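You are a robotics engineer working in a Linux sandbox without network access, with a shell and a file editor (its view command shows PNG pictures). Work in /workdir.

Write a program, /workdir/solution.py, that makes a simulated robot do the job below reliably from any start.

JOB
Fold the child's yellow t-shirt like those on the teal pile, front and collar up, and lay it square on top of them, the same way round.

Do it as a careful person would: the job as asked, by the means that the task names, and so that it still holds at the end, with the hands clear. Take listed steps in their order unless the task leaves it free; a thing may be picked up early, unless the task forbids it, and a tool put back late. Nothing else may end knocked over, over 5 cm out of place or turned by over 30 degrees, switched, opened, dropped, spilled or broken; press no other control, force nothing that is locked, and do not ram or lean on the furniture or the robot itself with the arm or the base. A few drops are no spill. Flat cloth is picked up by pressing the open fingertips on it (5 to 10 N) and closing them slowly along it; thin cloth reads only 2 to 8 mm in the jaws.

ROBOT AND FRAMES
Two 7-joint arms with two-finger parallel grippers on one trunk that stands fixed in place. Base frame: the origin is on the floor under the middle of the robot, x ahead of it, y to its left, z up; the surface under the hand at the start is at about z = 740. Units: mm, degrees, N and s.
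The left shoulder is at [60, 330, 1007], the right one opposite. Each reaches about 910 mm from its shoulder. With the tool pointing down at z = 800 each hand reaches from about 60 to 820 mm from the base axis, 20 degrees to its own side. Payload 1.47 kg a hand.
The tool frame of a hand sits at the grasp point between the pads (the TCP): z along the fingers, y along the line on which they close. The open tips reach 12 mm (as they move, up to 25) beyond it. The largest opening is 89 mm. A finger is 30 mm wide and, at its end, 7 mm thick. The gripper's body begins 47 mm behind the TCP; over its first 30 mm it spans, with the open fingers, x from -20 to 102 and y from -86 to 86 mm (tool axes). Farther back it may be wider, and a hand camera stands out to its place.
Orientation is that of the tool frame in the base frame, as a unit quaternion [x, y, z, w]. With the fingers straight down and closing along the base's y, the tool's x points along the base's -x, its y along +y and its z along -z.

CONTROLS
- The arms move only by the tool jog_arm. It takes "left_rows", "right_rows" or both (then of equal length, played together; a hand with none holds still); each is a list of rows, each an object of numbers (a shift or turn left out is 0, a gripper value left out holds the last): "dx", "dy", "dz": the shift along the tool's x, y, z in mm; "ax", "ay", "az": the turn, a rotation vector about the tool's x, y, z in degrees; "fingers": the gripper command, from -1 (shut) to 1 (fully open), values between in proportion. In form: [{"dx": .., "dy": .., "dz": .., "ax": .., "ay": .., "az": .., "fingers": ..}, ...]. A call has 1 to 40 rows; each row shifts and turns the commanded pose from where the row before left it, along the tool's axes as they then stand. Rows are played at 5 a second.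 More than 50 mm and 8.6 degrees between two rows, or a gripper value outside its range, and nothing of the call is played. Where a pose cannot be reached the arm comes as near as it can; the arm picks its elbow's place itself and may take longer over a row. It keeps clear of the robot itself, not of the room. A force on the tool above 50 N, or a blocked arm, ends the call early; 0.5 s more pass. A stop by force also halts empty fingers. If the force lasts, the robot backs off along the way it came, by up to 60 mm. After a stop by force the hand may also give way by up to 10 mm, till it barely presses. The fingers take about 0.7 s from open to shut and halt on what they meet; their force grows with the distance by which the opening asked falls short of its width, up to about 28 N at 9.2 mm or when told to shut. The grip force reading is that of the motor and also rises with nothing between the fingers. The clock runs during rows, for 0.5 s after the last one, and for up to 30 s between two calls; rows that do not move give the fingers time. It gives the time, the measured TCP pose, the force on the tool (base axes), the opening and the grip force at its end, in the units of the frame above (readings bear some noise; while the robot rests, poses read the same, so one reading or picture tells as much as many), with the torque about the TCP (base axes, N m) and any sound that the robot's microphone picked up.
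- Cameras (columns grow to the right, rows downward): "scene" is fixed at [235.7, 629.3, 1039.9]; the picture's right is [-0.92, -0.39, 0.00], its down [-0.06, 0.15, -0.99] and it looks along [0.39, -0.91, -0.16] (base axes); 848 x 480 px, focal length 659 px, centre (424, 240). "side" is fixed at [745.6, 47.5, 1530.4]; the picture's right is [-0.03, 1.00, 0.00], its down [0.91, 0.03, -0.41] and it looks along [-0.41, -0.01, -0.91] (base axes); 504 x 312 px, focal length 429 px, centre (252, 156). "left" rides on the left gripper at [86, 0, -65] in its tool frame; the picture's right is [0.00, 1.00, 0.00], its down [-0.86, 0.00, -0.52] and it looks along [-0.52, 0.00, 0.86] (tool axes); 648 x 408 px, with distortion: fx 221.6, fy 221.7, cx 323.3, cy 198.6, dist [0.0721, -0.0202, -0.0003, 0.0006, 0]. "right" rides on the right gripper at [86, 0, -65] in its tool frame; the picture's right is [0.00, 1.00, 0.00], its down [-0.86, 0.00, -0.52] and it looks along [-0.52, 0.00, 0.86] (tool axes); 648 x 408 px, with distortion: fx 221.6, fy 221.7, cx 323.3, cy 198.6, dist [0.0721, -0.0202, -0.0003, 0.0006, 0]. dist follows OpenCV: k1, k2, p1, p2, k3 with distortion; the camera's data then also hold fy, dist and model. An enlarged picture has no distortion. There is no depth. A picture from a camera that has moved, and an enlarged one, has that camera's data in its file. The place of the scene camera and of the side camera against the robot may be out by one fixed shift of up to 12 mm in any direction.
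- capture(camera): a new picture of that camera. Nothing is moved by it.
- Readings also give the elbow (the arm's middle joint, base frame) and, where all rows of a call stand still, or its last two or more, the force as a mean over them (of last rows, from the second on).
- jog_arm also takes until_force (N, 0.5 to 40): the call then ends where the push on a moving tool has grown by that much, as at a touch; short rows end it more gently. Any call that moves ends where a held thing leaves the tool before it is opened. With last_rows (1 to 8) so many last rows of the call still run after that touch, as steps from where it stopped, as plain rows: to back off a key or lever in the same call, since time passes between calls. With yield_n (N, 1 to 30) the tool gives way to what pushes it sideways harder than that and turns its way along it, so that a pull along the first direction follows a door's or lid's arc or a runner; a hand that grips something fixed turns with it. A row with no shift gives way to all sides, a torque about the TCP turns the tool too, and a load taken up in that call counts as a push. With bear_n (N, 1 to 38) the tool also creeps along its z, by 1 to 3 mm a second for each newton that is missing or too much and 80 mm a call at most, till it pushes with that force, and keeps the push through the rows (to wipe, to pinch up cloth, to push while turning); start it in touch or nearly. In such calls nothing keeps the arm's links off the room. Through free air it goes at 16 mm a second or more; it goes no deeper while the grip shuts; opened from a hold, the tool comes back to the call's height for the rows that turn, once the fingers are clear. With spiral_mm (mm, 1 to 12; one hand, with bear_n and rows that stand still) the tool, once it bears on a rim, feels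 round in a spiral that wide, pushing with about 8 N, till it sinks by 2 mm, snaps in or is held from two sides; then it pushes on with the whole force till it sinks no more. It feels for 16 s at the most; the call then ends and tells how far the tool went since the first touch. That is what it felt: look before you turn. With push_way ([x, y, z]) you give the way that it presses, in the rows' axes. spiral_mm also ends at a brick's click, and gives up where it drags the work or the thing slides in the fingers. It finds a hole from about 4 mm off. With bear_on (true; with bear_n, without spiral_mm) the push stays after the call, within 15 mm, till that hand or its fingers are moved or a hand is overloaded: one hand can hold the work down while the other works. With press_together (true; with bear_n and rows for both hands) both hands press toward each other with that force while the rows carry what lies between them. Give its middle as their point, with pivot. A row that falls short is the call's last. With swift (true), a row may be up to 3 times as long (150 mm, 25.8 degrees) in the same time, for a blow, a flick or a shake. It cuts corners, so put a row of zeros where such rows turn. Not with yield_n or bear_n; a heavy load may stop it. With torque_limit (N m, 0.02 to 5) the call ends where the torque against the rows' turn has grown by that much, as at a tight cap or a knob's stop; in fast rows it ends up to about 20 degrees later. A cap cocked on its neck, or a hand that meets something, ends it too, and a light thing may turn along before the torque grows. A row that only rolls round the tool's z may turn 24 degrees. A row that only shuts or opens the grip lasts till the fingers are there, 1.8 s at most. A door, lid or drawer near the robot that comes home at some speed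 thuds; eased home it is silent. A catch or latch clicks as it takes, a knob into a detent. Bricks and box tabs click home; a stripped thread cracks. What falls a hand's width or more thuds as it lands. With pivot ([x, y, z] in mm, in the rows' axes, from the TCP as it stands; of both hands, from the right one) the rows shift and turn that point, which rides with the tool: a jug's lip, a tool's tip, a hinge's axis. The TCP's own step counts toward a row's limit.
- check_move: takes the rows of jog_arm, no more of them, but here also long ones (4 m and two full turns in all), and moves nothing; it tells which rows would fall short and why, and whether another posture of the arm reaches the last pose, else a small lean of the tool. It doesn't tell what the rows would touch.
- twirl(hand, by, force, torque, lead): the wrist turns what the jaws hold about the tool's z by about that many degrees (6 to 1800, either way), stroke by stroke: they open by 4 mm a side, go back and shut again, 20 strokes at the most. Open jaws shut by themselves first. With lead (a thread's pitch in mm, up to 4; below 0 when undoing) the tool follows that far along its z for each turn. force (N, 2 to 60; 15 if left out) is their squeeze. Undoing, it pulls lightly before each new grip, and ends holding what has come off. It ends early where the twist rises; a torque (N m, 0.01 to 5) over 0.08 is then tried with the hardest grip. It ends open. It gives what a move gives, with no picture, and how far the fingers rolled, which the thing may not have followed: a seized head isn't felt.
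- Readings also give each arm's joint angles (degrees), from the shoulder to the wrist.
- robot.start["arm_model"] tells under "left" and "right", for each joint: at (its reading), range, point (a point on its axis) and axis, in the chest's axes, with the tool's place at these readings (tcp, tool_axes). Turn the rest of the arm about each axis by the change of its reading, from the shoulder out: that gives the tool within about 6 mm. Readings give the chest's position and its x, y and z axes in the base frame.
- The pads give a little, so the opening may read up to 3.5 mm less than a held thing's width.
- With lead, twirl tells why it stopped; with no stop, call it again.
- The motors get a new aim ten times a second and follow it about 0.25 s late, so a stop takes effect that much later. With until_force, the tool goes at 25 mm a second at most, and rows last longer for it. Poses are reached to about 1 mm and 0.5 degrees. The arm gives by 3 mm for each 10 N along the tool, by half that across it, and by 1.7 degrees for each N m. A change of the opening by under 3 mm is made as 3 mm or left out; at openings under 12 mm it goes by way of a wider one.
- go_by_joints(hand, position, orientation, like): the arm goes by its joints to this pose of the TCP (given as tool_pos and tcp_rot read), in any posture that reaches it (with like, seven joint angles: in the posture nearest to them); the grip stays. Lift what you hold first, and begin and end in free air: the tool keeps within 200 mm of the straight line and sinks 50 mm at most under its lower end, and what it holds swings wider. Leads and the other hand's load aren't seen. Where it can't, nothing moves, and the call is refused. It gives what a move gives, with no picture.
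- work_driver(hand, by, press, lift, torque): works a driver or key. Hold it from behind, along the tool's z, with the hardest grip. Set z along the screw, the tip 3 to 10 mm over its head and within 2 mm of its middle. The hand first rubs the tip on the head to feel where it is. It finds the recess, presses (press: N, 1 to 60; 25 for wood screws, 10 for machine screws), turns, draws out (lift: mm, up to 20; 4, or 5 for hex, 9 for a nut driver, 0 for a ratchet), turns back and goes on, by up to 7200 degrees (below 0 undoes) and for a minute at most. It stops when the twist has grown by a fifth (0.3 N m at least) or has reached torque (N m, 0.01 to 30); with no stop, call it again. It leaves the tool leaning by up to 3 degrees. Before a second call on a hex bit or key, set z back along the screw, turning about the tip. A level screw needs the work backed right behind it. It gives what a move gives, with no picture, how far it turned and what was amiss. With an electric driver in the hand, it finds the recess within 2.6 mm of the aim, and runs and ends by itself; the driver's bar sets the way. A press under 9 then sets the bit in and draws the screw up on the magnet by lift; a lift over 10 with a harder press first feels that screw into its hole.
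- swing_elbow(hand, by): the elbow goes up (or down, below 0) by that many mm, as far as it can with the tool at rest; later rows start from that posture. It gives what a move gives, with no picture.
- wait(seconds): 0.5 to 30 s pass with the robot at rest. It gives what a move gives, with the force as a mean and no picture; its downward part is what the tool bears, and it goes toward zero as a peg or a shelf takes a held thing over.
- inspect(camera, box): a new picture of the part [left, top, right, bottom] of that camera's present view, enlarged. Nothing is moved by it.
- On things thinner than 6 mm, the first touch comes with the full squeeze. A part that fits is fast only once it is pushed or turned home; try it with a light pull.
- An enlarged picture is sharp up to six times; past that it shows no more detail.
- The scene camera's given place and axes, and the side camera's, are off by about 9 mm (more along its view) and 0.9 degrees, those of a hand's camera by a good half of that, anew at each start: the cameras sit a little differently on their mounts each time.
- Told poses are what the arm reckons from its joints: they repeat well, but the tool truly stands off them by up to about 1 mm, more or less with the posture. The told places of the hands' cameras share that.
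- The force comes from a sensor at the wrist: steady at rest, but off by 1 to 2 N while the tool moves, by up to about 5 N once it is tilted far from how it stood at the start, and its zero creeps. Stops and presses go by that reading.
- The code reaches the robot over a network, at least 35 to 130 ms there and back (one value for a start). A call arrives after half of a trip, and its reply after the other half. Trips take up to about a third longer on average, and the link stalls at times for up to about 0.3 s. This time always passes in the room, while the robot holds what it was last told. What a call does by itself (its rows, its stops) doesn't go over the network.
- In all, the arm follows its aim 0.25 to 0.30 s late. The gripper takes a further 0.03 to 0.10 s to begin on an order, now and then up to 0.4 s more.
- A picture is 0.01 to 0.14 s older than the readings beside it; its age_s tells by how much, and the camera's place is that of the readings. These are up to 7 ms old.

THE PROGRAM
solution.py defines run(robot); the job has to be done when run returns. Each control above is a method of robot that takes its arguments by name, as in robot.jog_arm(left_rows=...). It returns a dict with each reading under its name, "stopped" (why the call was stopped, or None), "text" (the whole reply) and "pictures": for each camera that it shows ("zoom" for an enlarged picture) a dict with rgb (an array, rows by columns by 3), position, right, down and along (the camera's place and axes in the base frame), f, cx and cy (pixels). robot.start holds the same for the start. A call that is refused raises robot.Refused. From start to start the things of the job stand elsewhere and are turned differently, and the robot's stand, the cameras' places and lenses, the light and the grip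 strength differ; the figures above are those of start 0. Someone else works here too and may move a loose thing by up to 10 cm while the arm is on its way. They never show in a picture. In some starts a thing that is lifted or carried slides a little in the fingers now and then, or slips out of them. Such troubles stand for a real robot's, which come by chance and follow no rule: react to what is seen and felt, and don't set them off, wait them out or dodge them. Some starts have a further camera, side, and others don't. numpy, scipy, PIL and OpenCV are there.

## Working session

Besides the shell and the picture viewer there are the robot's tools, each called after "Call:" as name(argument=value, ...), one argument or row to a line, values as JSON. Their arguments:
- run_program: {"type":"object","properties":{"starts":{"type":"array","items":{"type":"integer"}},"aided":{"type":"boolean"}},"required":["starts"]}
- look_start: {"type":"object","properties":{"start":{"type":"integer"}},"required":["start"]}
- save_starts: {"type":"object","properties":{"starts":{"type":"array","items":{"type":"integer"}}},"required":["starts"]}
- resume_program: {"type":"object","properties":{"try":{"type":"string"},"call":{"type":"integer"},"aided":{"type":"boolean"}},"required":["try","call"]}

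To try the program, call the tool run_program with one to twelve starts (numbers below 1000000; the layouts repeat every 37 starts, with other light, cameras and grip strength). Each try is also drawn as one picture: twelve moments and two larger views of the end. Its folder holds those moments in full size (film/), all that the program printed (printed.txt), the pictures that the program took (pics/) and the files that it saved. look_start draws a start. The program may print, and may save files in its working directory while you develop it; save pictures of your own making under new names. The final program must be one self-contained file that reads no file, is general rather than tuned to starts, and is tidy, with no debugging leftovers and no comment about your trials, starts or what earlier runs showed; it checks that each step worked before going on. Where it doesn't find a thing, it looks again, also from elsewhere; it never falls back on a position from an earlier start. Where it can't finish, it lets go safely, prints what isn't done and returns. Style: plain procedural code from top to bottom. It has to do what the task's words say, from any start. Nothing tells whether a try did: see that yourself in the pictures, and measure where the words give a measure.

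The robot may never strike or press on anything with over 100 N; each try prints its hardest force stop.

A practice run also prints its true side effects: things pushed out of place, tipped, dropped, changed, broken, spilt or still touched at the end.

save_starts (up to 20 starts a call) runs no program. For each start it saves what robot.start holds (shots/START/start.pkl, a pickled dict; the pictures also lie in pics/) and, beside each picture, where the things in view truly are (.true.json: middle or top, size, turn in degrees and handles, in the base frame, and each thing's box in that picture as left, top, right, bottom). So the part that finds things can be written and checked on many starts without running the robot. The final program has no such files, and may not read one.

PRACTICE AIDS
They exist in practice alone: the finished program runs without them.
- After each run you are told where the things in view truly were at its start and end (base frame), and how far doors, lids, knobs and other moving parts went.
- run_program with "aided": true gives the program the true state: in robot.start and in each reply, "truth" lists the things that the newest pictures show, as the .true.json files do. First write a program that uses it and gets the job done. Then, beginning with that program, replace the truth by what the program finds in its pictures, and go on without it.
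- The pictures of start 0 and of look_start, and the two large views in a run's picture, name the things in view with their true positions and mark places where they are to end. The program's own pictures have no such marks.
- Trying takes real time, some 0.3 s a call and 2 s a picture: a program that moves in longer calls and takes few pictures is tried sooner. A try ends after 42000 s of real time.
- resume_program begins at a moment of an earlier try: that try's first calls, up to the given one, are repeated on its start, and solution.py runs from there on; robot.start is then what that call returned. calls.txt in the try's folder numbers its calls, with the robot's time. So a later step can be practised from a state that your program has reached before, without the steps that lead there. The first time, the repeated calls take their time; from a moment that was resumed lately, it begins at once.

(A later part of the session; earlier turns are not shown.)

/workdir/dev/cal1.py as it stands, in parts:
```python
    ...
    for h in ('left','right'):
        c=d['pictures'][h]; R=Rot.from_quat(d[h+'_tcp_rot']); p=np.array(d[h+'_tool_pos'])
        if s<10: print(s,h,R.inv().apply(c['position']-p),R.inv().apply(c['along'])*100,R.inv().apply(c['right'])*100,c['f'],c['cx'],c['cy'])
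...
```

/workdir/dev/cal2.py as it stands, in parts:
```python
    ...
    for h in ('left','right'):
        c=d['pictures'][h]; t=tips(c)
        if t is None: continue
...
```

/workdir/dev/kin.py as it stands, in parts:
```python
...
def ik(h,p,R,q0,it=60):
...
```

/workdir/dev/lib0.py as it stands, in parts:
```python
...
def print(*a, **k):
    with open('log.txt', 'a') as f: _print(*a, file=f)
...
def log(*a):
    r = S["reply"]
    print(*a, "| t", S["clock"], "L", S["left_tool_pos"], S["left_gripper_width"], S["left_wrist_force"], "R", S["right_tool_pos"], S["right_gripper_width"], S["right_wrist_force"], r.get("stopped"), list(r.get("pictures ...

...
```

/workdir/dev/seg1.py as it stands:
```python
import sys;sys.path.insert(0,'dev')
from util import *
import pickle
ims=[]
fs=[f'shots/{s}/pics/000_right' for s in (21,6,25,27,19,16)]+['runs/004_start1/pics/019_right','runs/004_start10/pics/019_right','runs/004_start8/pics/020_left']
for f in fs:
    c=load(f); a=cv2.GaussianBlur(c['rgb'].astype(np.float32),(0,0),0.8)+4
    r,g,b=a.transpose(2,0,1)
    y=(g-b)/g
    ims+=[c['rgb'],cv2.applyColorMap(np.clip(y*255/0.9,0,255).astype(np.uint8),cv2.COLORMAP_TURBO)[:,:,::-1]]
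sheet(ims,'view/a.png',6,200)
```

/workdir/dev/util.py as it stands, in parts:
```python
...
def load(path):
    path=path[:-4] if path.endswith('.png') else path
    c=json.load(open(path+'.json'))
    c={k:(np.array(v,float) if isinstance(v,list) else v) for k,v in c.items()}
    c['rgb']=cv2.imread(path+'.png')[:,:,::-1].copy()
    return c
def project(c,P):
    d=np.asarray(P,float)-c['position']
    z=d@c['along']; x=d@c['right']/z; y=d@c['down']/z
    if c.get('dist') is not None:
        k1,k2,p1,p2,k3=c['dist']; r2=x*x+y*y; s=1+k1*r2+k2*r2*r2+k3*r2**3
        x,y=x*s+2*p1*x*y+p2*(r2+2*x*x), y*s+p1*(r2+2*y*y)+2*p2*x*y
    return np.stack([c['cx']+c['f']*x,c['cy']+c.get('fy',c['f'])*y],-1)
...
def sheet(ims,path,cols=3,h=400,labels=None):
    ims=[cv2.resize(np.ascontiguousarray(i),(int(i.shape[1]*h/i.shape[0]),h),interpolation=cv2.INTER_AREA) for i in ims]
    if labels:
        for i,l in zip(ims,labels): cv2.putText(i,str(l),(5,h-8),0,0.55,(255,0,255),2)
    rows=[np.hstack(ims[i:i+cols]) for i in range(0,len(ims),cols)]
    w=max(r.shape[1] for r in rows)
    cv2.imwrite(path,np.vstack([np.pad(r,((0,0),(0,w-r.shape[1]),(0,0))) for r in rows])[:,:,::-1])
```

View /workdir/view/a.png

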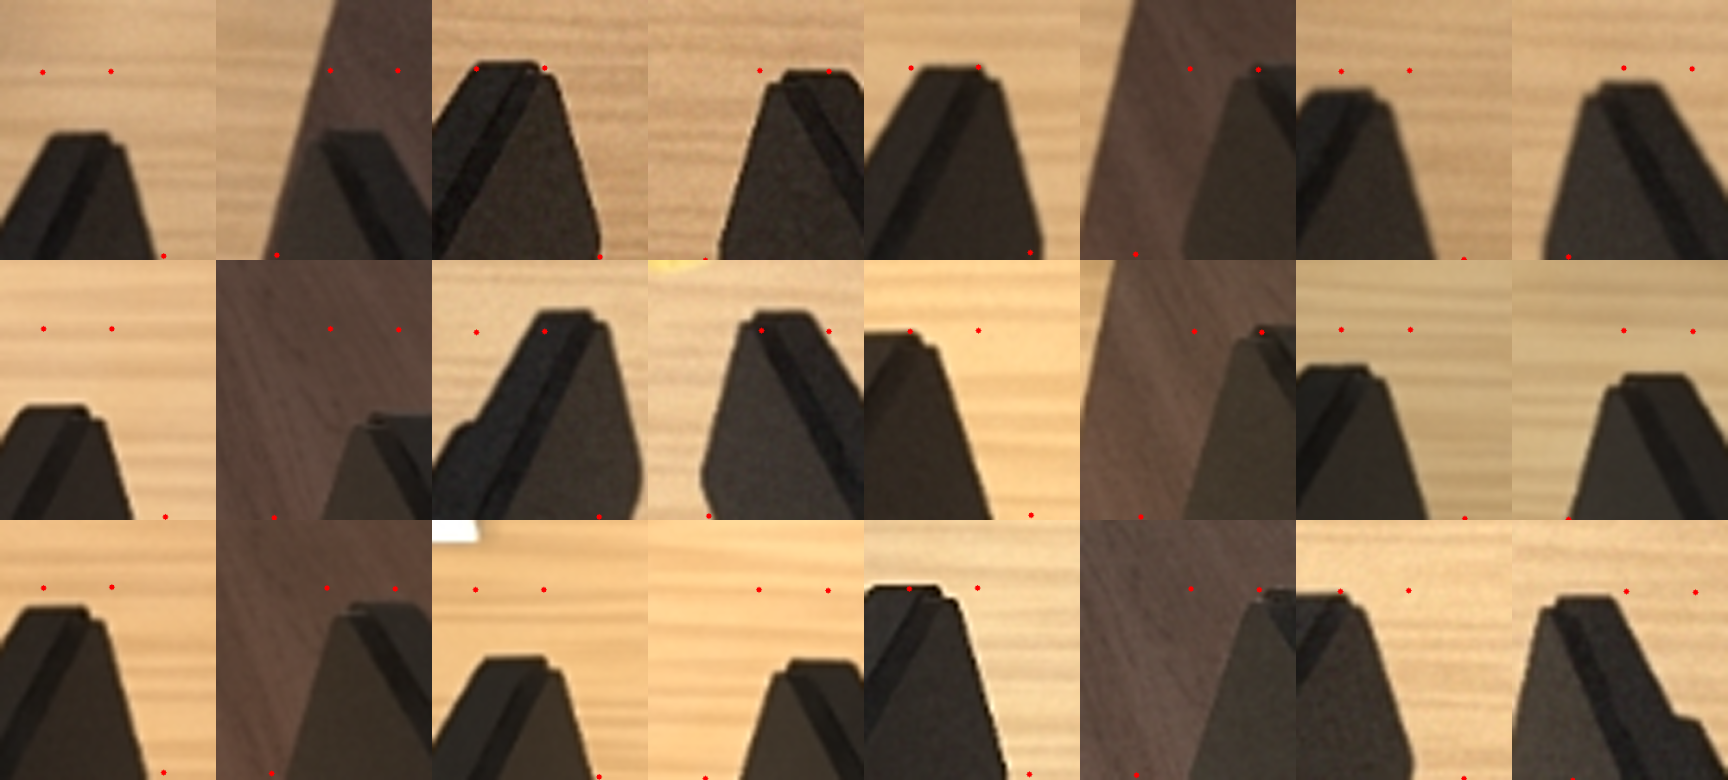

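```bash
cd /workdir; sed -i "s#'runs/004_start10/pics/019_right','runs/004_start8/pics/020_left'#sorted(glob.glob('runs/004_start10/pics/*right.png'))[-1],sorted(glob.glob('runs/004_start8/pics/*left.png'))[-1]#" dev/seg1.py; python3 dev/seg1.py
```

```text
(no output)
```

View /workdir/view/a.png

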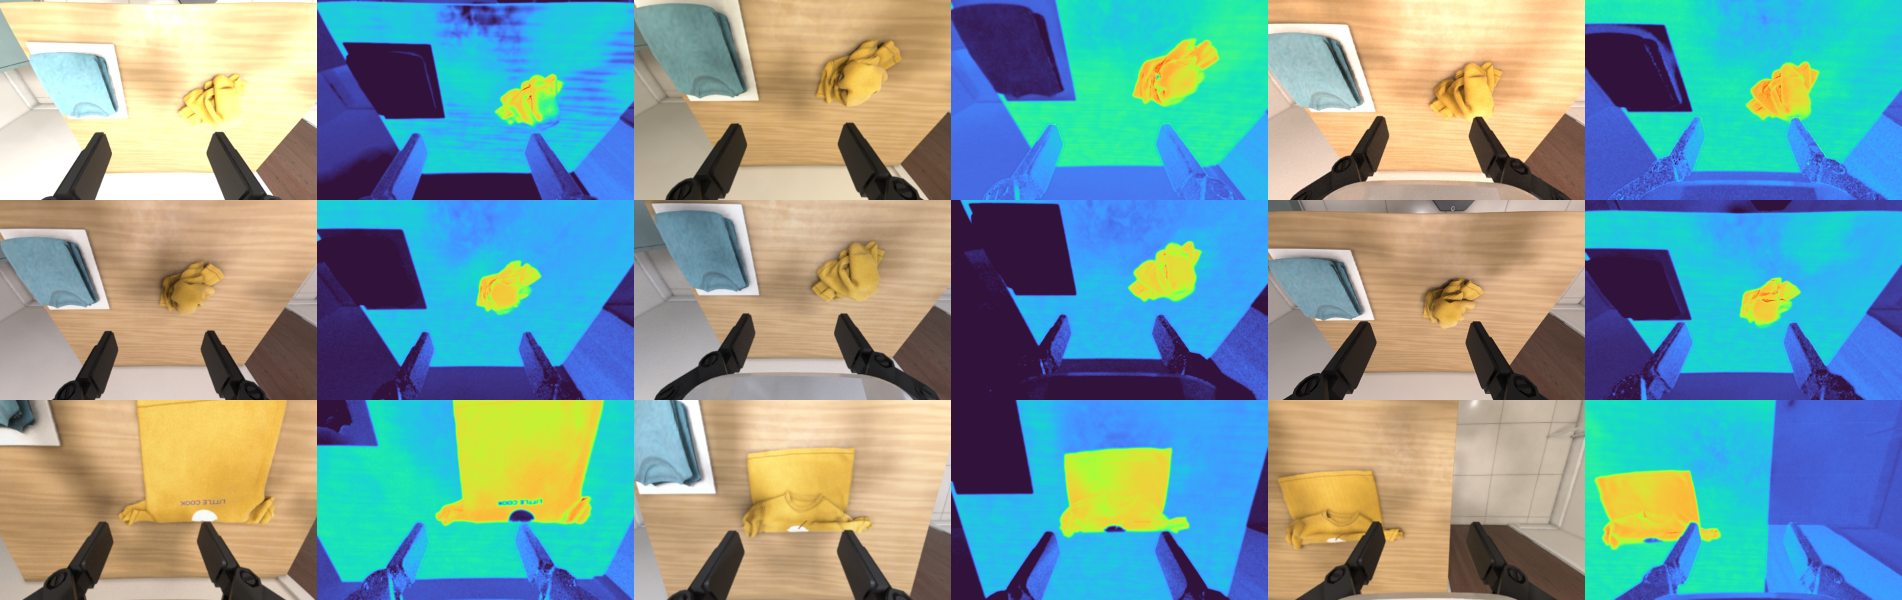

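```bash
cd /workdir; python3 -c "
import pickle,numpy as np
np.set_printoptions(precision=0,suppress=True,linewidth=200)
for s in list(range(0,40,3))+[11]:
    d=pickle.load(open(f'shots/{s}/start.pkl','rb'))
    print(s,np.array(d['left_joint angles']),np.array(d['right_joint angles']),np.array(d['left_tcp_rot'])*100,np.array(d['right_tcp_rot'])*100)
"; cat > dev/kin2.py <<'E'
import sys;sys.path.insert(0,'dev')
from kin import *
np.set_printoptions(precision=0,suppress=True,linewidth=200)
def down(yaw=0.0, lean=0.0, toward=0.0):
    base = Rot.from_euler("z", yaw, degrees=True) * Rot.from_quat([0, 1, 0, 0])
    t = np.radians(toward)
    return Rot.from_rotvec(np.radians(lean) * np.array([np.sin(t), -np.cos(t), 0])) * base
for h,s in (('left',1),('right',-1)):
  for p in ([420,150,1180],[420,150,764],[690,40,764],[300,-220,764],[215,-150,764],[300,600,810],[640,585,1050],[250,150,1230]):
    p=np.array(p)*[1,s,1]
    az=np.degrees(np.arctan2(p[1]-330*s,p[0]-60))*-s
    q,e,a=ik(h,p,down(0),[az,0,0,90,0,90,-160],300); print(h,p,q,round(e),round(a))
E
python3 dev/kin2.py
```

```text
0 [  38.  -22.  -16.  124.   -6.   77. -156.] [  83.  -18.  -50.  116.  -14.   76. -142.] [ -0. 100.   0.   0.] [ -0. 100.  -0.   0.]
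3 [ 119.  -34.  -92.  104.  -35.   77. -145.] [  84.  -26.  -49.  117.  -20.   81. -139.] [ -0. 100.   0.   0.] [  0. 100.  -0.   0.]
6 [  39.  -15.  -14.  122.   -4.   72. -153.] [  67.  -36.  -49.  129.  -27.   78. -150.] [  0. 100.   0.   0.] [  0. 100.  -0.   0.]
9 [  43.  -10.  -15.  118.   -3.   72. -151.] [  78.  -37.  -47.  128.  -27.   81. -138.] [  0. 100.   0.   0.] [  0. 100.   0.   0.]
12 [  40.  -11.  -13.  120.   -3.   70. -152.] [  80.  -31.  -46.  117.  -22.   86. -139.] [  0. 100.  -0.   0.] [ -0. 100.   0.   0.]
15 [  39.  -16.  -14.  117.   -4.   79. -154.] [  94.  -28.  -64.  123.  -26.   72. -138.] [  0. 100.   0.   0.] [ -0. 100.   0.   0.]
18 [  28.   -4.    3.  109.    0.   75. -150.] [  76.  -17.  -58.  122.  -16.   68. -155.] [  0. 100.   0.   0.] [ -0. 100.   0.   0.]
21 [  41.   -7.  -12.  118.   -2.   69. -150.] [  65.  -31.  -47.  124.  -23.   79. -153.] [  0. 100.   0.   0.] [  0. 100.   0.   0.]
24 [  40.  -14.  -14.  121.   -4.   73. -153.] [  84.  -50.  -53.  126.  -38.   90. -136.] [  0. 100.   0.   0.] [ -0. 100.   0.   0.]
27 [  41.   -9.  -12.  112.   -2.   77. -150.] [  82.  -24.  -49.  119.  -18.   78. -140.] [ -0. 100.   0.  -0.] [  0. 100.   0.  -0.]
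30 [  40.  -13.  -14.  118.   -3.   74. -152.] [  77.  -36.  -44.  121.  -24.   88. -139.] [  0. 100.   0.   0.] [  0. 100.   0.   0.]
33 [  39.  -18.  -15.  123.   -5.   75. -154.] [  20.   -4.   -5.  119.   -0.   65. -165.] [  0. 100.   0.   0.] [  0. 100.   0.   0.]
36 [  61.  -24.  -23.  120.   -9.   83. -138.] [  77.  -38.  -43.  121.  -25.   88. -139.] [ -0. 100.   0.   0.] [ -0. 100.  -0.   0.]
39 [  44.  -10.  -16.  116.   -3.   74. -151.] [  75.  -40.  -43.  125.  -26.   87. -139.] [ -0. 100.   0.   0.] [  0. 100.   0.   0.]
11 [  33.  -10.    6.  110.    1.   80. -141.] [-59. -36.  48. 131.  26.  77. 156.] [ -0. 100.   0.   0.] [ -0. 100.   0.   0.]
left [ 420  150 1180] [  27.  -11.    0.   93.   -0.   98. -153.] 0 0
left [420 150 764] [  26.   11.    0.  143.   -0.   26. -153.] 0 0
left [690  40 764] [  25.   60.   -0.   59.    0.   61. -155.] 0 0
left [ 300 -220  764] [  68.   40.   -2.   95.    2.   45. -115.] 0 0
left [ 215 -150  764] [  73.   25.   -1.  121.    1.   34. -108.] 0 0
left [300 600 810] [  41.  -82.  -83.  143.  -79.   88. -175.] 0 0
left [ 640  585 1050] [ -51.   70.  112.   47.  -89.  120. -175.] 0 5
left [ 250  150 1230] [  42.  -31.    1.  101.    1.  110. -137.] 0 0
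right [ 420 -150 1180] [  27.  -11.    0.   93.    0.   98. -153.] 0 0
right [ 420 -150  764] [  26.   11.    0.  143.   -0.   26. -153.] 0 0
right [690 -40 764] [  25.   60.   -0.   59.    0.   61. -155.] 0 0
right [300 220 764] [  68.   40.   -2.   95.    2.   45. -115.] 0 0
right [215 150 764] [  73.   25.   -1.  121.    1.   34. -108.] 0 0
right [ 300 -600  810] [  41.  -82.  -83.  143.  -79.   88. -175.] 0 0
right [ 640 -585 1050] [ -51.   70.  112.   47.  -89.  120. -175.] 0 5
right [ 250 -150 1230] [  42.  -31.    1.  101.    1.  110. -137.] 0 0
```

```bash
cd /workdir; mkdir -p src; cat > src/a_core.py <<'E'
"""Spread a crumpled t-shirt, fold it like those on the pile and lay it on top of them.

Lengths are in mm and angles in degrees. Points on the table are (x, y) in the base frame and
heights are counted from the table top. A hand's place is that of its fingertips.
"""
import cv2
import numpy as np
from scipy import ndimage
from scipy.optimize import least_squares
from scipy.spatial.transform import Rotation

HANDS = ("left", "right")
SIDE = {"left": 1, "right": -1}
SHOULDER = {"left": np.array([60.0, 330.0]), "right": np.array([60.0, -330.0])}
OPEN = 89.0                  # widest opening
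TIP = 24.3                   # fingertips beyond the TCP at small openings
LENS = np.array([86.0, 0.0, -65.0])   # a hand camera's nominal place in the tool frame
CELL = 2.0                   # mesh of the top views
MAP_X, MAP_Y = np.arange(100, 1000, CELL), np.arange(-860, 620, CELL)

S = {}                       # the robot, its last readings and what has been measured


class Setback(Exception):
    """A step did not work; the shirt has to be looked at afresh."""


# ---------------------------------------------------------------- geometry

def unit(v):
    return np.asarray(v, float) / np.linalg.norm(v)


def left_of(v):
    return np.array([-v[1], v[0]])


def bearing(v):
    return np.degrees(np.arctan2(v[1], v[0]))


def heading(angle):
    return np.array([np.cos(np.radians(angle)), np.sin(np.radians(angle))])


def fit_line(t, value):
    """Slope, offset and typical misfit of a straight line, unmoved by a few strays."""
    keep = np.ones(len(t), bool)
    for _ in range(3):
        slope, offset = np.polyfit(t[keep], value[keep], 1)
        misfit = np.abs(value - slope * t - offset)
        keep = misfit <= max(2.0, np.percentile(misfit, 75))
    return slope, offset, np.percentile(misfit, 85)


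# ---------------------------------------------------------------- arms

def call(name, **arguments):
    reply = getattr(S["robot"], name)(**arguments)
    S["read"].update(reply)
    return reply


def reading(hand, name):
    return np.array(S["read"][f"{hand}_{name}"], float)


def attitude(yaw, lean):
    """Fingers down, closing along y turned by yaw, then tilted so that they point toward lean."""
    tilt = Rotation.from_rotvec([lean[1], -lean[0], 0], degrees=True)
    return tilt * Rotation.from_euler("z", yaw, degrees=True) * Rotation.from_quat([0, 1, 0, 0])


def tool_pose(hand, pose):
    turn = attitude(pose["yaw"], pose["lean"])
    tip = np.array([*pose["at"], S["table"][hand] + pose["up"]])
    return tip - turn.apply([0, 0, TIP]), turn


def adopt_reading(hand):
    """Take the measured pose as the commanded one."""
    pose, turn = S["pose"][hand], Rotation.from_quat(reading(hand, "tcp_rot"))
    along = turn.apply([0, 0, 1])
    tip = reading(hand, "tool_pos") + TIP * along
    lean = along[:2] / np.sinc(np.arccos(-along[2].clip(-1, 1)) / np.pi) * 180 / np.pi
    twist = (attitude(pose["yaw"], lean).inv() * turn).as_rotvec(degrees=True)[2]
    pose.update(at=tip[:2], up=tip[2] - S["table"][hand], lean=lean, yaw=pose["yaw"] - twist)


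def blend(a, b, share):
    return {key: a[key] + (np.asarray(b[key], float) - a[key]) * share for key in a}


def move(ways, step=45.0, rows=1, **options):
    """Lead the hands together through their waypoints; tells whether they got to the end.

    A waypoint gives any of at, up, yaw, lean and gap; what it leaves out stays. Each leg takes
    at least `rows` rows (or the waypoint's own "rows") of at most `step` mm.
    """
    poses = {hand: [S["pose"][hand]] for hand in ways}
    for leg in zip(*ways.values()):
        count, ends = rows, {}
        for hand, waypoint in zip(ways, leg):
            start = poses[hand][-1]
            ends[hand] = {key: waypoint.get(key, start[key]) for key in start}
            shift = np.linalg.norm(tool_pose(hand, ends[hand])[0] - tool_pose(hand, start)[0])
            turn = np.hypot(ends[hand]["yaw"] - start["yaw"], np.linalg.norm(ends[hand]["lean"] - start["lean"]))
            count = max(count, waypoint.get("rows", 1), int(np.ceil(max(shift / step, turn / 8.0))))
        for hand in ways:
            start = poses[hand][-1]
            poses[hand] += [blend(start, ends[hand], (i + 1) / count) for i in range(count)]
    total = len(next(iter(poses.values()))) - 1
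    for first in range(0, total, 40):
        last, played = min(first + 40, total), {}
        for hand in ways:
            played[f"{hand}_rows"] = []
            for a, b in zip(poses[hand][first:last], poses[hand][first + 1:last + 1]):
                (p, turn_p), (q, turn_q) = tool_pose(hand, a), tool_pose(hand, b)
                values = [*turn_p.inv().apply(q - p), *(turn_p.inv() * turn_q).as_rotvec(degrees=True),
                          np.clip(2 * b["gap"] / OPEN - 1, -1, 1)]
                played[f"{hand}_rows"].append(dict(zip(("dx", "dy", "dz", "ax", "ay", "az", "fingers"), map(float, values))))
        stopped = call("jog_arm", **played, **options)["stopped"]
        arrived = not stopped
        for hand in ways:
            S["pose"][hand] = poses[hand][last]
            place, turn = tool_pose(hand, S["pose"][hand])
            astray = np.linalg.norm(reading(hand, "tool_pos") - place)
            askew = np.degrees((turn.inv() * Rotation.from_quat(reading(hand, "tcp_rot"))).magnitude())
            pressing = abs(reading(hand, "wrist_force")[2]) > 2 or S["pose"][hand]["up"] < 15
            if stopped or astray > 15 or askew > 4:
                arrived = False
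            if not arrived or not pressing:
                adopt_reading(hand)
        if not arrived:
            return False
    return True


def yaw_for(hand, closing, point, near):
    """The yaw within the wrist's range at this point that closes along `closing`, nearest to `near`."""
    outward = SIDE[hand] * bearing(point - SHOULDER[hand])
    choices = bearing(closing) - 90 + 180 * np.arange(-3, 4)
    choices = [yaw for yaw in choices if 8 < SIDE[hand] * yaw - outward < 350]
    return min(choices, key=lambda yaw: abs(yaw - near))


def lean_to_reach(hand, point, up, toward):
    """The least lean toward that side with which the arm reaches the point."""
    for angle in range(0, 60, 2):
        sin, cos = np.sin(np.radians(angle)), np.cos(np.radians(angle))
        wrist = np.array([*(point - SHOULDER[hand] - 271 * sin * toward), S["table"][hand] + up + 271 * cos - 1007])
        if np.linalg.norm(wrist) < 698:
            break
    return angle * toward


def reset_posture(hand, pose):
    """Go to a pose in free air with the elbow straight up."""
    place, turn = tool_pose(hand, pose)
    inward = -SIDE[hand] * bearing(pose["at"] - SHOULDER[hand])
    like = [inward, 0, 0, 100, 0, 80, inward + SIDE[hand] * pose["yaw"] - 180]
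    try:
        call("go_by_joints", hand=hand, position=place.tolist(), orientation=turn.as_quat().tolist(),
             like=[float(angle) for angle in like])
    except S["robot"].Refused:
        return False
    S["pose"][hand]["yaw"] = pose["yaw"]
    adopt_reading(hand)
    return True


def holds(hand):
    return reading(hand, "gripper_width") > 1.0


# ---------------------------------------------------------------- cameras

def shoot(hand):
    """A picture from a hand's camera, with its pose corrected by the measured mount."""
    camera = dict(call("capture", camera=hand)["pictures"][hand])
    tool = Rotation.from_quat(reading(hand, "tcp_rot"))
    shift, roll = S["mount"][hand]
    camera["position"] = camera["position"] + tool.apply(shift)
    for axis in ("right", "down", "along"):
        camera[axis] = Rotation.from_rotvec(tool.apply(roll)).apply(camera[axis])
    camera.update(hand=hand, tool=tool, tcp=reading(hand, "tool_pos"), gap=float(reading(hand, "gripper_width")))
    return camera


def project(camera, points):
    offset = np.asarray(points, float) - camera["position"]
    depth = np.maximum(offset @ camera["along"], 1e-3)
    x, y = offset @ camera["right"] / depth, offset @ camera["down"] / depth
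    k1, k2, p1, p2, k3 = camera["dist"]
    r2 = np.minimum(x * x + y * y, 3.2)
    scale = 1 + k1 * r2 + k2 * r2 ** 2 + k3 * r2 ** 3
    x, y = (x * scale + 2 * p1 * x * y + p2 * (r2 + 2 * x * x), y * scale + p1 * (r2 + 2 * y * y) + 2 * p2 * x * y)
    return np.stack([camera["cx"] - 0.5 + camera["f"] * x, camera["cy"] - 0.5 + camera["fy"] * y], -1)


def project_from_tool(camera, points):
    return project(camera, camera["tcp"] + camera["tool"].apply(np.array(points, float)))


def measure_mount(hand):
    """Find how the camera sits on the hand from where the open fingertips show against the table."""
    S["mount"][hand] = (np.zeros(3), np.zeros(3))
    camera = shoot(hand)
    corners = [[15, side * (camera["gap"] / 2 + 4.2), 9.9] for side in (-1, 1)]
    seen = []
    for pixel in project_from_tool(camera, corners):
        left, top = pixel.astype(int) - [45, 35]
        window = cv2.resize(camera["rgb"][top:top + 80, left:left + 90].max(2).astype(np.float32), None, fx=4, fy=4)
        dark, bright = np.percentile(window, [3, 70])
        finger = largest_blob(window < dark + 0.4 * (bright - dark))
        row = np.argmax(finger.sum(1) >= 24)
        if row == 0 or row > 300 or finger[row + 4].sum() > 90:
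            return False
        column = np.nonzero(finger[row + 2:row + 6])[1].mean()
        seen.append([left + (column + 0.5) / 4 - 0.5, top + (row + 0.5) / 4 - 0.5])
    sight = unit([15, 0, 9.9] - LENS)

    def misfit(error):
        moved = LENS + Rotation.from_rotvec(-error[3] * sight).apply(corners - LENS - error[:3])
        return (project_from_tool(camera, moved) - seen).ravel()

    error = least_squares(misfit, np.zeros(4)).x
    if np.linalg.norm(error[:3]) > 25:
        return False
    S["mount"][hand] = (error[:3], error[3] * sight)
    return True


def clear_view(camera):
    """The pixels that the hand's own fingers do not hide."""
    clear = np.ones(camera["rgb"].shape[:2], np.uint8)
    half = camera["gap"] / 2
    tip = TIP if half < 25 else TIP - (half - 25) * 0.6
    for side in (-1, 1):
        box = [[x, side * (half + y), z] for x in (-17, 17)
               for y, z in ((-2, tip + 2), (10, tip + 2), (-2, tip - 45), (24, tip - 45), (-12, -50), (45, -50))]
        cv2.fillConvexPoly(clear, cv2.convexHull(project_from_tool(camera, box).astype(np.int32)), 0)
    clear[int(0.83 * len(clear)):] = 0
    return cv2.erode(clear, np.ones((5, 5), np.uint8))


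def sample(camera, points, up):
    """The colours that a camera sees at these places of a level plane, and where it sees them."""
    height = np.full(points.shape[:-1] + (1,), S["table"][camera["hand"]] + up)
    pixel = project(camera, np.concatenate([points, height], -1)).astype(np.float32)
    colour = cv2.remap(cv2.GaussianBlur(camera["rgb"].astype(np.float32), (0, 0), 0.7), pixel, None, cv2.INTER_LINEAR)
    return colour + 2, cv2.remap(clear_view(camera), pixel, None, cv2.INTER_NEAREST) > 0


def map_points():
    return np.stack(np.meshgrid(MAP_X, MAP_Y, indexing="ij"), -1)


def patch(origin, axis, along, across):
    """A mesh of points: rows along the axis, columns across it to its left."""
    return origin + along[:, None, None] * axis + across[None, :, None] * left_of(axis)


def cut(field, points):
    """A top view's values at these points."""
    cell = ((points - [MAP_X[0], MAP_Y[0]]) / CELL)[..., ::-1].astype(np.float32)
    return cv2.remap(field.astype(np.float32), cell, None, cv2.INTER_LINEAR)


def largest_blob(mask):
    labels, count = ndimage.label(mask)
    return labels == 1 + np.argmax(np.bincount(labels.ravel())[1:]) if count else mask


def disc(radius):
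    size = 2 * int(round(radius / CELL)) + 1
    return cv2.getStructuringElement(cv2.MORPH_ELLIPSE, (size, size))


def opened(mask, radius):
    return cv2.morphologyEx(mask.astype(np.uint8), cv2.MORPH_OPEN, disc(radius)) > 0


def closed(mask, radius):
    return cv2.morphologyEx(mask.astype(np.uint8), cv2.MORPH_CLOSE, disc(radius)) > 0


def outline(mask):
    contour = max(cv2.findContours(mask.astype(np.uint8), cv2.RETR_EXTERNAL, cv2.CHAIN_APPROX_NONE)[0], key=len)
    return contour[:, 0, ::-1] * CELL + [MAP_X[0], MAP_Y[0]]


def spans(mask, scale):
    """For each row of a mask its first and last place on that scale; NaN for an empty row."""
    some = np.where(mask.any(1), 1.0, np.nan)
    return some * scale[mask.argmax(1)], some * scale[::-1][mask[:, ::-1].argmax(1)]

E
cat > src/b_see.py <<'E'

# ---------------------------------------------------------------- what is on the table

def yellowness(colour):
    return (colour[..., 1] - colour[..., 2]) / colour[..., 1]


def learn_colours(hand, colour, seen):
    """How yellow the wood and the shirt look to this camera."""
    yellow = yellowness(colour)
    ahead = (np.abs(MAP_X - 550)[:, None] < 280) & (np.abs(MAP_Y)[None, :] < 300)
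    warm = seen & ahead & (colour[..., 0] > 70) & (colour[..., 1] < 250) & (yellow > 0.1)
    if warm.sum() < 200:
        warm = seen & ahead
    wood = np.percentile(yellow[warm], 30)
    wood = np.median(yellow[warm & (yellow < wood + 0.12)])
    shirt = yellow[seen & (colour[..., 0] > 70) & (yellow > wood + 0.17)]
    if wood < 0.48 or hand not in S["colours"]:
        S["colours"][hand] = (wood, np.median(shirt) if len(shirt) > 500 else wood + 0.32)


def shirt_score(hand, colour):
    """Above zero on the shirt. Where green is overexposed, everything looks paler."""
    wood, shirt = S["colours"][hand]
    burnt = np.clip((colour[..., 1] - 247) / 8, 0, 1)
    limit = wood + (shirt - wood) * (0.55 - 0.33 * burnt)
    return np.where(colour[..., 0] > 45, yellowness(colour) - limit, -0.05)


def survey(cameras, up=4.0):
    """One top view from several pictures: the shirt's outline, its print and the bare table."""
    points = map_points()
    score = np.full(points.shape[:2], np.inf)
    wood, white, ink = (np.zeros(points.shape[:2], bool) for _ in range(3))
    views = []
    for camera in cameras:
        colour, seen = sample(camera, points, up)
        learn_colours(camera["hand"], colour, seen)
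        own = shirt_score(camera["hand"], colour)
        score = np.where(seen, np.minimum(score, own), score)
        level, yellow = S["colours"][camera["hand"]][0], yellowness(colour)
        bright = np.median(colour[..., 0][seen & (np.abs(yellow - level) < 0.05)])
        wood |= seen & (yellow > 0.66 * level) & (own < 0) & (colour[..., 0] > 0.55 * bright)
        white |= seen & (yellow < level - 0.15) & (colour[..., 2] > 0.7 * bright)
        ink |= seen & (own < -0.05) & (colour[..., 0] < 0.9 * bright)
        views.append((colour, seen))
    unseen = np.isinf(score)
    yellow = opened((score > 0) & ~unseen, 3)
    cloth = largest_blob(closed(yellow, 4))
    if cloth.sum() * CELL ** 2 < 6000:
        return None
    white = opened(white, 5)
    labels, _ = ndimage.label(white)
    motif = np.zeros_like(cloth)
    for label in np.unique(labels[ndimage.binary_dilation(cloth, disc(6)) & white]):
        blob = labels == label
        if blob.sum() * CELL ** 2 < 6000 and cloth[ndimage.binary_dilation(blob, disc(6)) & ~blob].mean() > 0.3:
            motif |= blob
    cloth = ndimage.binary_fill_holes(closed(cloth | motif, 5))
    inner = ndimage.binary_erosion(cloth, disc(14))
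    return {"cloth": cloth, "outline": outline(cloth), "motif": motif, "wood": opened(wood & ~cloth, 4),
            "letters": ink & inner & ~ndimage.binary_dilation(motif, disc(8)), "views": views,
            "cut off": (ndimage.binary_dilation(cloth, disc(4)) & unseen).sum() > 12}


def table_edges(view):
    """The table's near edge (x) and its left edge (y)."""
    top = largest_blob(closed(view["wood"] | view["cloth"], 12))
    middle = view["outline"].mean(0)
    near = spans(top.T[np.abs(MAP_Y - middle[1]) < 250], MAP_X)[0]
    near = np.nanpercentile(near, 35)
    return near, np.nanmedian(spans(top[(MAP_X > near + 30) & (MAP_X < near + 350)], MAP_Y)[1])


def teal_blob(camera, up):
    colour, seen = sample(camera, map_points(), up)
    teal = np.where(seen & (colour[..., 2] > 30), (colour[..., 2] - colour[..., 0]) / colour[..., 2], 0)
    strongest = cv2.blur(teal, (30, 30))
    level = strongest.max()
    labels, _ = ndimage.label(opened(teal > 0.55 * level, 4))
    label = labels.ravel()[strongest.argmax()]
    if level < 0.12 or label == 0:
        return None
    return ndimage.binary_fill_holes(labels == label)


def box_of(mask):
    """Middle, long axis, length and width of a roughly oblong patch, by its two long sides."""
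    middle, size, angle = cv2.minAreaRect(outline(mask).astype(np.float32))
    middle, axis = np.array(middle), heading(angle if size[0] >= size[1] else angle + 90)
    scale = np.arange(-300.0, 301)
    for _ in range(2):
        shape = cut(mask, patch(middle, axis, scale, scale)) > 0.5
        right, left = spans(shape, scale)
        body = (np.abs(scale) < 0.33 * max(size)) & ~np.isnan(right)
        slope, offset, _ = fit_line(scale[body], (right + left)[body] / 2)
        width = np.median((left - right)[body])
        back, front = spans(shape.T[np.abs(scale - offset) < 0.4 * width], scale)
        back, front = np.nanpercentile(back, 10), np.nanpercentile(front, 90)
        middle = middle + axis * (back + front) / 2 + left_of(axis) * offset
        axis = unit(axis + slope * left_of(axis))
    return {"middle": middle, "axis": axis, "length": front - back, "width": width}


def neck_dip(mask, box, axis):
    """How far the middle of that end lies back from the collar's two points."""
    along, across = np.arange(0.0, 200), np.arange(-70.0, 71)
    end = spans(cut(mask, patch(box["middle"], axis, along, across)).T > 0.5, along)[1]
    return (np.nanmax(end[across < -30]) + np.nanmax(end[across > 30])) / 2 - np.nanmean(end[np.abs(across) < 20])


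def find_hem(view):
    """A straight end of the shirt's width with square corners: its middle, the way up the shirt, its corners."""
    points = view["outline"]
    hull = cv2.approxPolyDP(cv2.convexHull(points.astype(np.float32)), 12, True)[:, 0]
    depth, across = np.arange(-40.0, 140), np.arange(-300.0, 301)
    found = []
    for a, b in zip(hull, np.roll(hull, -1, 0)):
        if np.linalg.norm(b - a) < 150:
            continue
        middle, axis = (a + b) / 2, left_of(unit(b - a))
        if axis @ (points.mean(0) - middle) < 0:
            axis = -axis
        for _ in range(2):
            shape = cut(view["cloth"], patch(middle, axis, depth, across)) > 0.5
            right, left = spans(shape, across)
            body = (depth > 30) & (depth < 115) & ~np.isnan(right)
            if body.sum() < 60 or np.median((left - right)[body]) < 200:
                break
            sides = [fit_line(depth[body], edge[body]) for edge in (right, left)]
            end = spans(shape.T, depth)[0]
            between = (across > sides[0][1] + 20) & (across < sides[1][1] - 20) & ~np.isnan(end)
            if between.sum() < 100:
                break
            slope, offset, misfit = fit_line(across[between], end[between])
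            corners = [middle + left_of(axis) * side[1] + axis * (offset + slope * side[1]) for side in sides]
            middle, axis = np.mean(corners, 0), -left_of(unit(corners[1] - corners[0]))
        else:
            width = np.linalg.norm(corners[1] - corners[0])
            misfit = max(misfit / 1.5, sides[0][2], sides[1][2])
            if 265 < width < 350 and misfit < 8 and max(abs(side[0]) for side in sides) < 0.3:
                found.append({"middle": middle, "axis": axis, "corners": corners, "width": width, "misfit": misfit,
                              "length": ((points - middle) @ axis).max()})
    return min(found, key=lambda hem: hem["misfit"], default=None)

E
cat > dev/tl.py <<'E'
import sys;sys.path.insert(0,'/workdir/dev')
import util,glob,numpy as np,cv2,re
from scipy.spatial.transform import Rotation
src=''.join(open('/workdir/src/'+f).read() for f in ('a_core.py','b_see.py'))
exec(src)
def fresh(): S.update(table=dict(left=740.,right=740.),colours={},mount={},read={})
def cam(f,gap=88.9):
    c=util.load(f)
    A=np.array([[0,1,0],[-0.8562,0,-0.5167],[-0.5167,0,0.8562]]); B=np.array([c['right'],c['down'],c['along']]); R=B.T@A
    c.update(hand='left' if 'left' in f.split('/')[-1] else 'right',tool=Rotation.from_matrix(R),tcp=c['position']-R@LENS,gap=gap)
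    return c
def draw(view,extra=None,k=0,x=(130,900),y=(-330,450),scale=1):
    col=np.zeros(view['views'][0][0].shape,np.float32)
    for c,s in view['views'][::-1]: col[s]=c[s]
    im=col.clip(0,255).astype(np.uint8)
    im[view['letters']]=(255,0,255); im[view['motif']]=(0,255,255)
    im=cv2.resize(im,None,fx=scale,fy=scale,interpolation=cv2.INTER_CUBIC)
    def px(p): return tuple((((np.array(p)-[MAP_X[0],MAP_Y[0]])/CELL+0.5)*scale)[::-1].astype(int).tolist())
    for p in view['outline']: im[px(p)[::-1]]=(0,0,255)
    for p in extra or []: cv2.circle(im,px(p),3,(255,0,0),-1)
    a,b=px((x[0],y[0])),px((x[1],y[1]))
    return im[a[1]:b[1],a[0]:b[0]][::-1,::-1]
E
cat > dev/t1.py <<'E'
from tl import *
np.set_printoptions(precision=1,suppress=True)
ims=[]
for R in sorted(glob.glob('runs/008_*'))+sorted(glob.glob('runs/004_*'))+['runs/005_start0','runs/006_start0']:
    fresh()
    fs=sorted(glob.glob(R+'/pics/*.png')); i=1 if '008' in R else -1
    cs=[cam([f for f in fs if h in f][i]) for h in HANDS]
    if '006' in R: cs=[cam('shots/21/pics/000_right')]
    v=survey(cs); hem=find_hem(v)
    print(R[5:],np.array(table_edges(v)),{k:np.array(x)*100 for k,x in S['colours'].items()},v['cut off'],v['letters'].sum(),v['motif'].sum(),hem and (hem['width'].round(),hem['misfit'].round(1),hem['length'].round()))
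    if '008' in R:
        b=teal_blob(cs[1],50); m=teal_blob(cam([f for f in fs if 'right' in f][2]),50); bx=box_of(m)
        print('     pile',outline(b).mean(0),bx['middle'],round(bearing(bx['axis']),1),bx['length'],bx['width'],round(neck_dip(m,bx,bx['axis'])),round(neck_dip(m,bx,-bx['axis'])))
    ims.append(draw(v,hem and hem['corners']))
util.sheet(ims,'view/a.png',6,320)
E
python3 dev/t1.py
```

```text
008_start0 [198. 432.] {'left': array([24. , 54.7], dtype=float32), 'right': array([25.7, 56.4], dtype=float32)} True 8 0 None
     pile [ 405.7 -371.8] [ 409.7 -379.7] 1.5 208.0 171.0 10 0
008_start11 [248. 242.] {'left': array([27.5, 59.6], dtype=float32), 'right': array([30.1, 59.8], dtype=float32)} False 0 0 None
     pile [ 458.8 -568.9] [ 460.3 -582.6] 2.0 210.0 171.0 10 0
008_start16 [296. 286.] {'left': array([21.6, 56. ], dtype=float32), 'right': array([23.1, 55.9], dtype=float32)} False 0 0 None
     pile [ 488.6 -536.6] [ 508.3 -537.9] 1.6 210.0 173.0 11 -1
008_start18 [200. 282.] {'left': array([23.1, 53.6], dtype=float32), 'right': array([22.8, 49.5], dtype=float32)} False 0 0 None
     pile [ 409.2 -530.9] [ 411.4 -539.3] 1.7 212.0 175.0 11 -1
008_start19 [190. 382.] {'left': array([23.7, 54.5], dtype=float32), 'right': array([19.6, 54. ], dtype=float32)} True 13 0 None
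     pile [ 405.5 -415.9] [ 406.3 -431.2] 1.6 202.0 167.0 10 -1
008_start2 [258. 282.] {'left': array([24.2, 54.6], dtype=float32), 'right': array([22.7, 55.1], dtype=float32)} False 43 0 None
     pile [ 453.9 -520.4] [ 459.5 -537.8] 1.8 200.0 165.0 9 0
008_start21 [298. 284.] {'left': array([24.5, 56.1], dtype=float32), 'right': array([24.5, 57.2], dtype=float32)} True 0 0 None
     pile [ 498.3 -543.2] [ 518.6 -535.7] 1.8 215.0 177.0 11 -1
008_start25 [250. 328.] {'left': array([25.3, 54.8], dtype=float32), 'right': array([27.5, 58.1], dtype=float32)} True 27 0 None
     pile [ 448.9 -459.5] [ 457.7 -478.5] 0.7 200.9 165.0 9 0
008_start33 [248. 326.] {'left': array([23.2, 55.6], dtype=float32), 'right': array([24.8, 54.8], dtype=float32)} True 10 0 None
     pile [ 455.6 -475.2] [ 468.4 -482.3] 1.9 210.0 173.0 10 0
008_start4 [256. 238.] {'left': array([28.4, 59.4], dtype=float32), 'right': array([29.3, 57.7], dtype=float32)} False 0 0 None
     pile [ 461.7 -570.7] [ 466.8 -583.5] 1.6 206.0 169.0 9 -2
008_start6 [194. 282.] {'left': array([27.7, 57.5], dtype=float32), 'right': array([31.2, 58.3], dtype=float32)} False 0 0 None
     pile [ 406.5 -530.9] [ 408.3 -536.6] 1.9 210.0 173.0 10 -1
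008_start9 [300. 284.] {'left': array([24.6, 55.6], dtype=float32), 'right': array([23.2, 57.2], dtype=float32)} True 0 0 None
     pile [ 490.8 -528.2] [ 511.5 -528.9] 1.4 212.0 175.0 10 0
004_start0 [384. 424.] {'left': array([24.8, 53.4], dtype=float32), 'right': array([28.9, 55.8], dtype=float32)} False 0 0 (np.float64(305.0), np.float64(1.6), np.float64(305.0))
004_start1 [390. 380.] {'left': array([27.4, 53.5], dtype=float32), 'right': array([28.1, 54.9], dtype=float32)} True 83 0 (np.float64(298.0), np.float64(1.8), np.float64(323.0))
004_start10 [264. 328.] {'left': array([21.7, 51.7], dtype=float32), 'right': array([19.8, 53.6], dtype=float32)} True 0 0 (np.float64(310.0), np.float64(2.6), np.float64(280.0))
004_start8 [270. 374.] {'left': array([28. , 57.5], dtype=float32), 'right': array([27.7, 59.8], dtype=float32)} True 0 0 (np.float64(303.0), np.float64(1.9), np.float64(285.0))
005_start0 [220. 430.] {'left': array([25.5, 55. ], dtype=float32), 'right': array([27.1, 57.9], dtype=float32)} False 0 0 (np.float64(297.0), np.float64(1.2), np.float64(402.0))
006_start0 [302. 224.] {'right': array([25.3, 52.8], dtype=float32)} True 0 0 None
```

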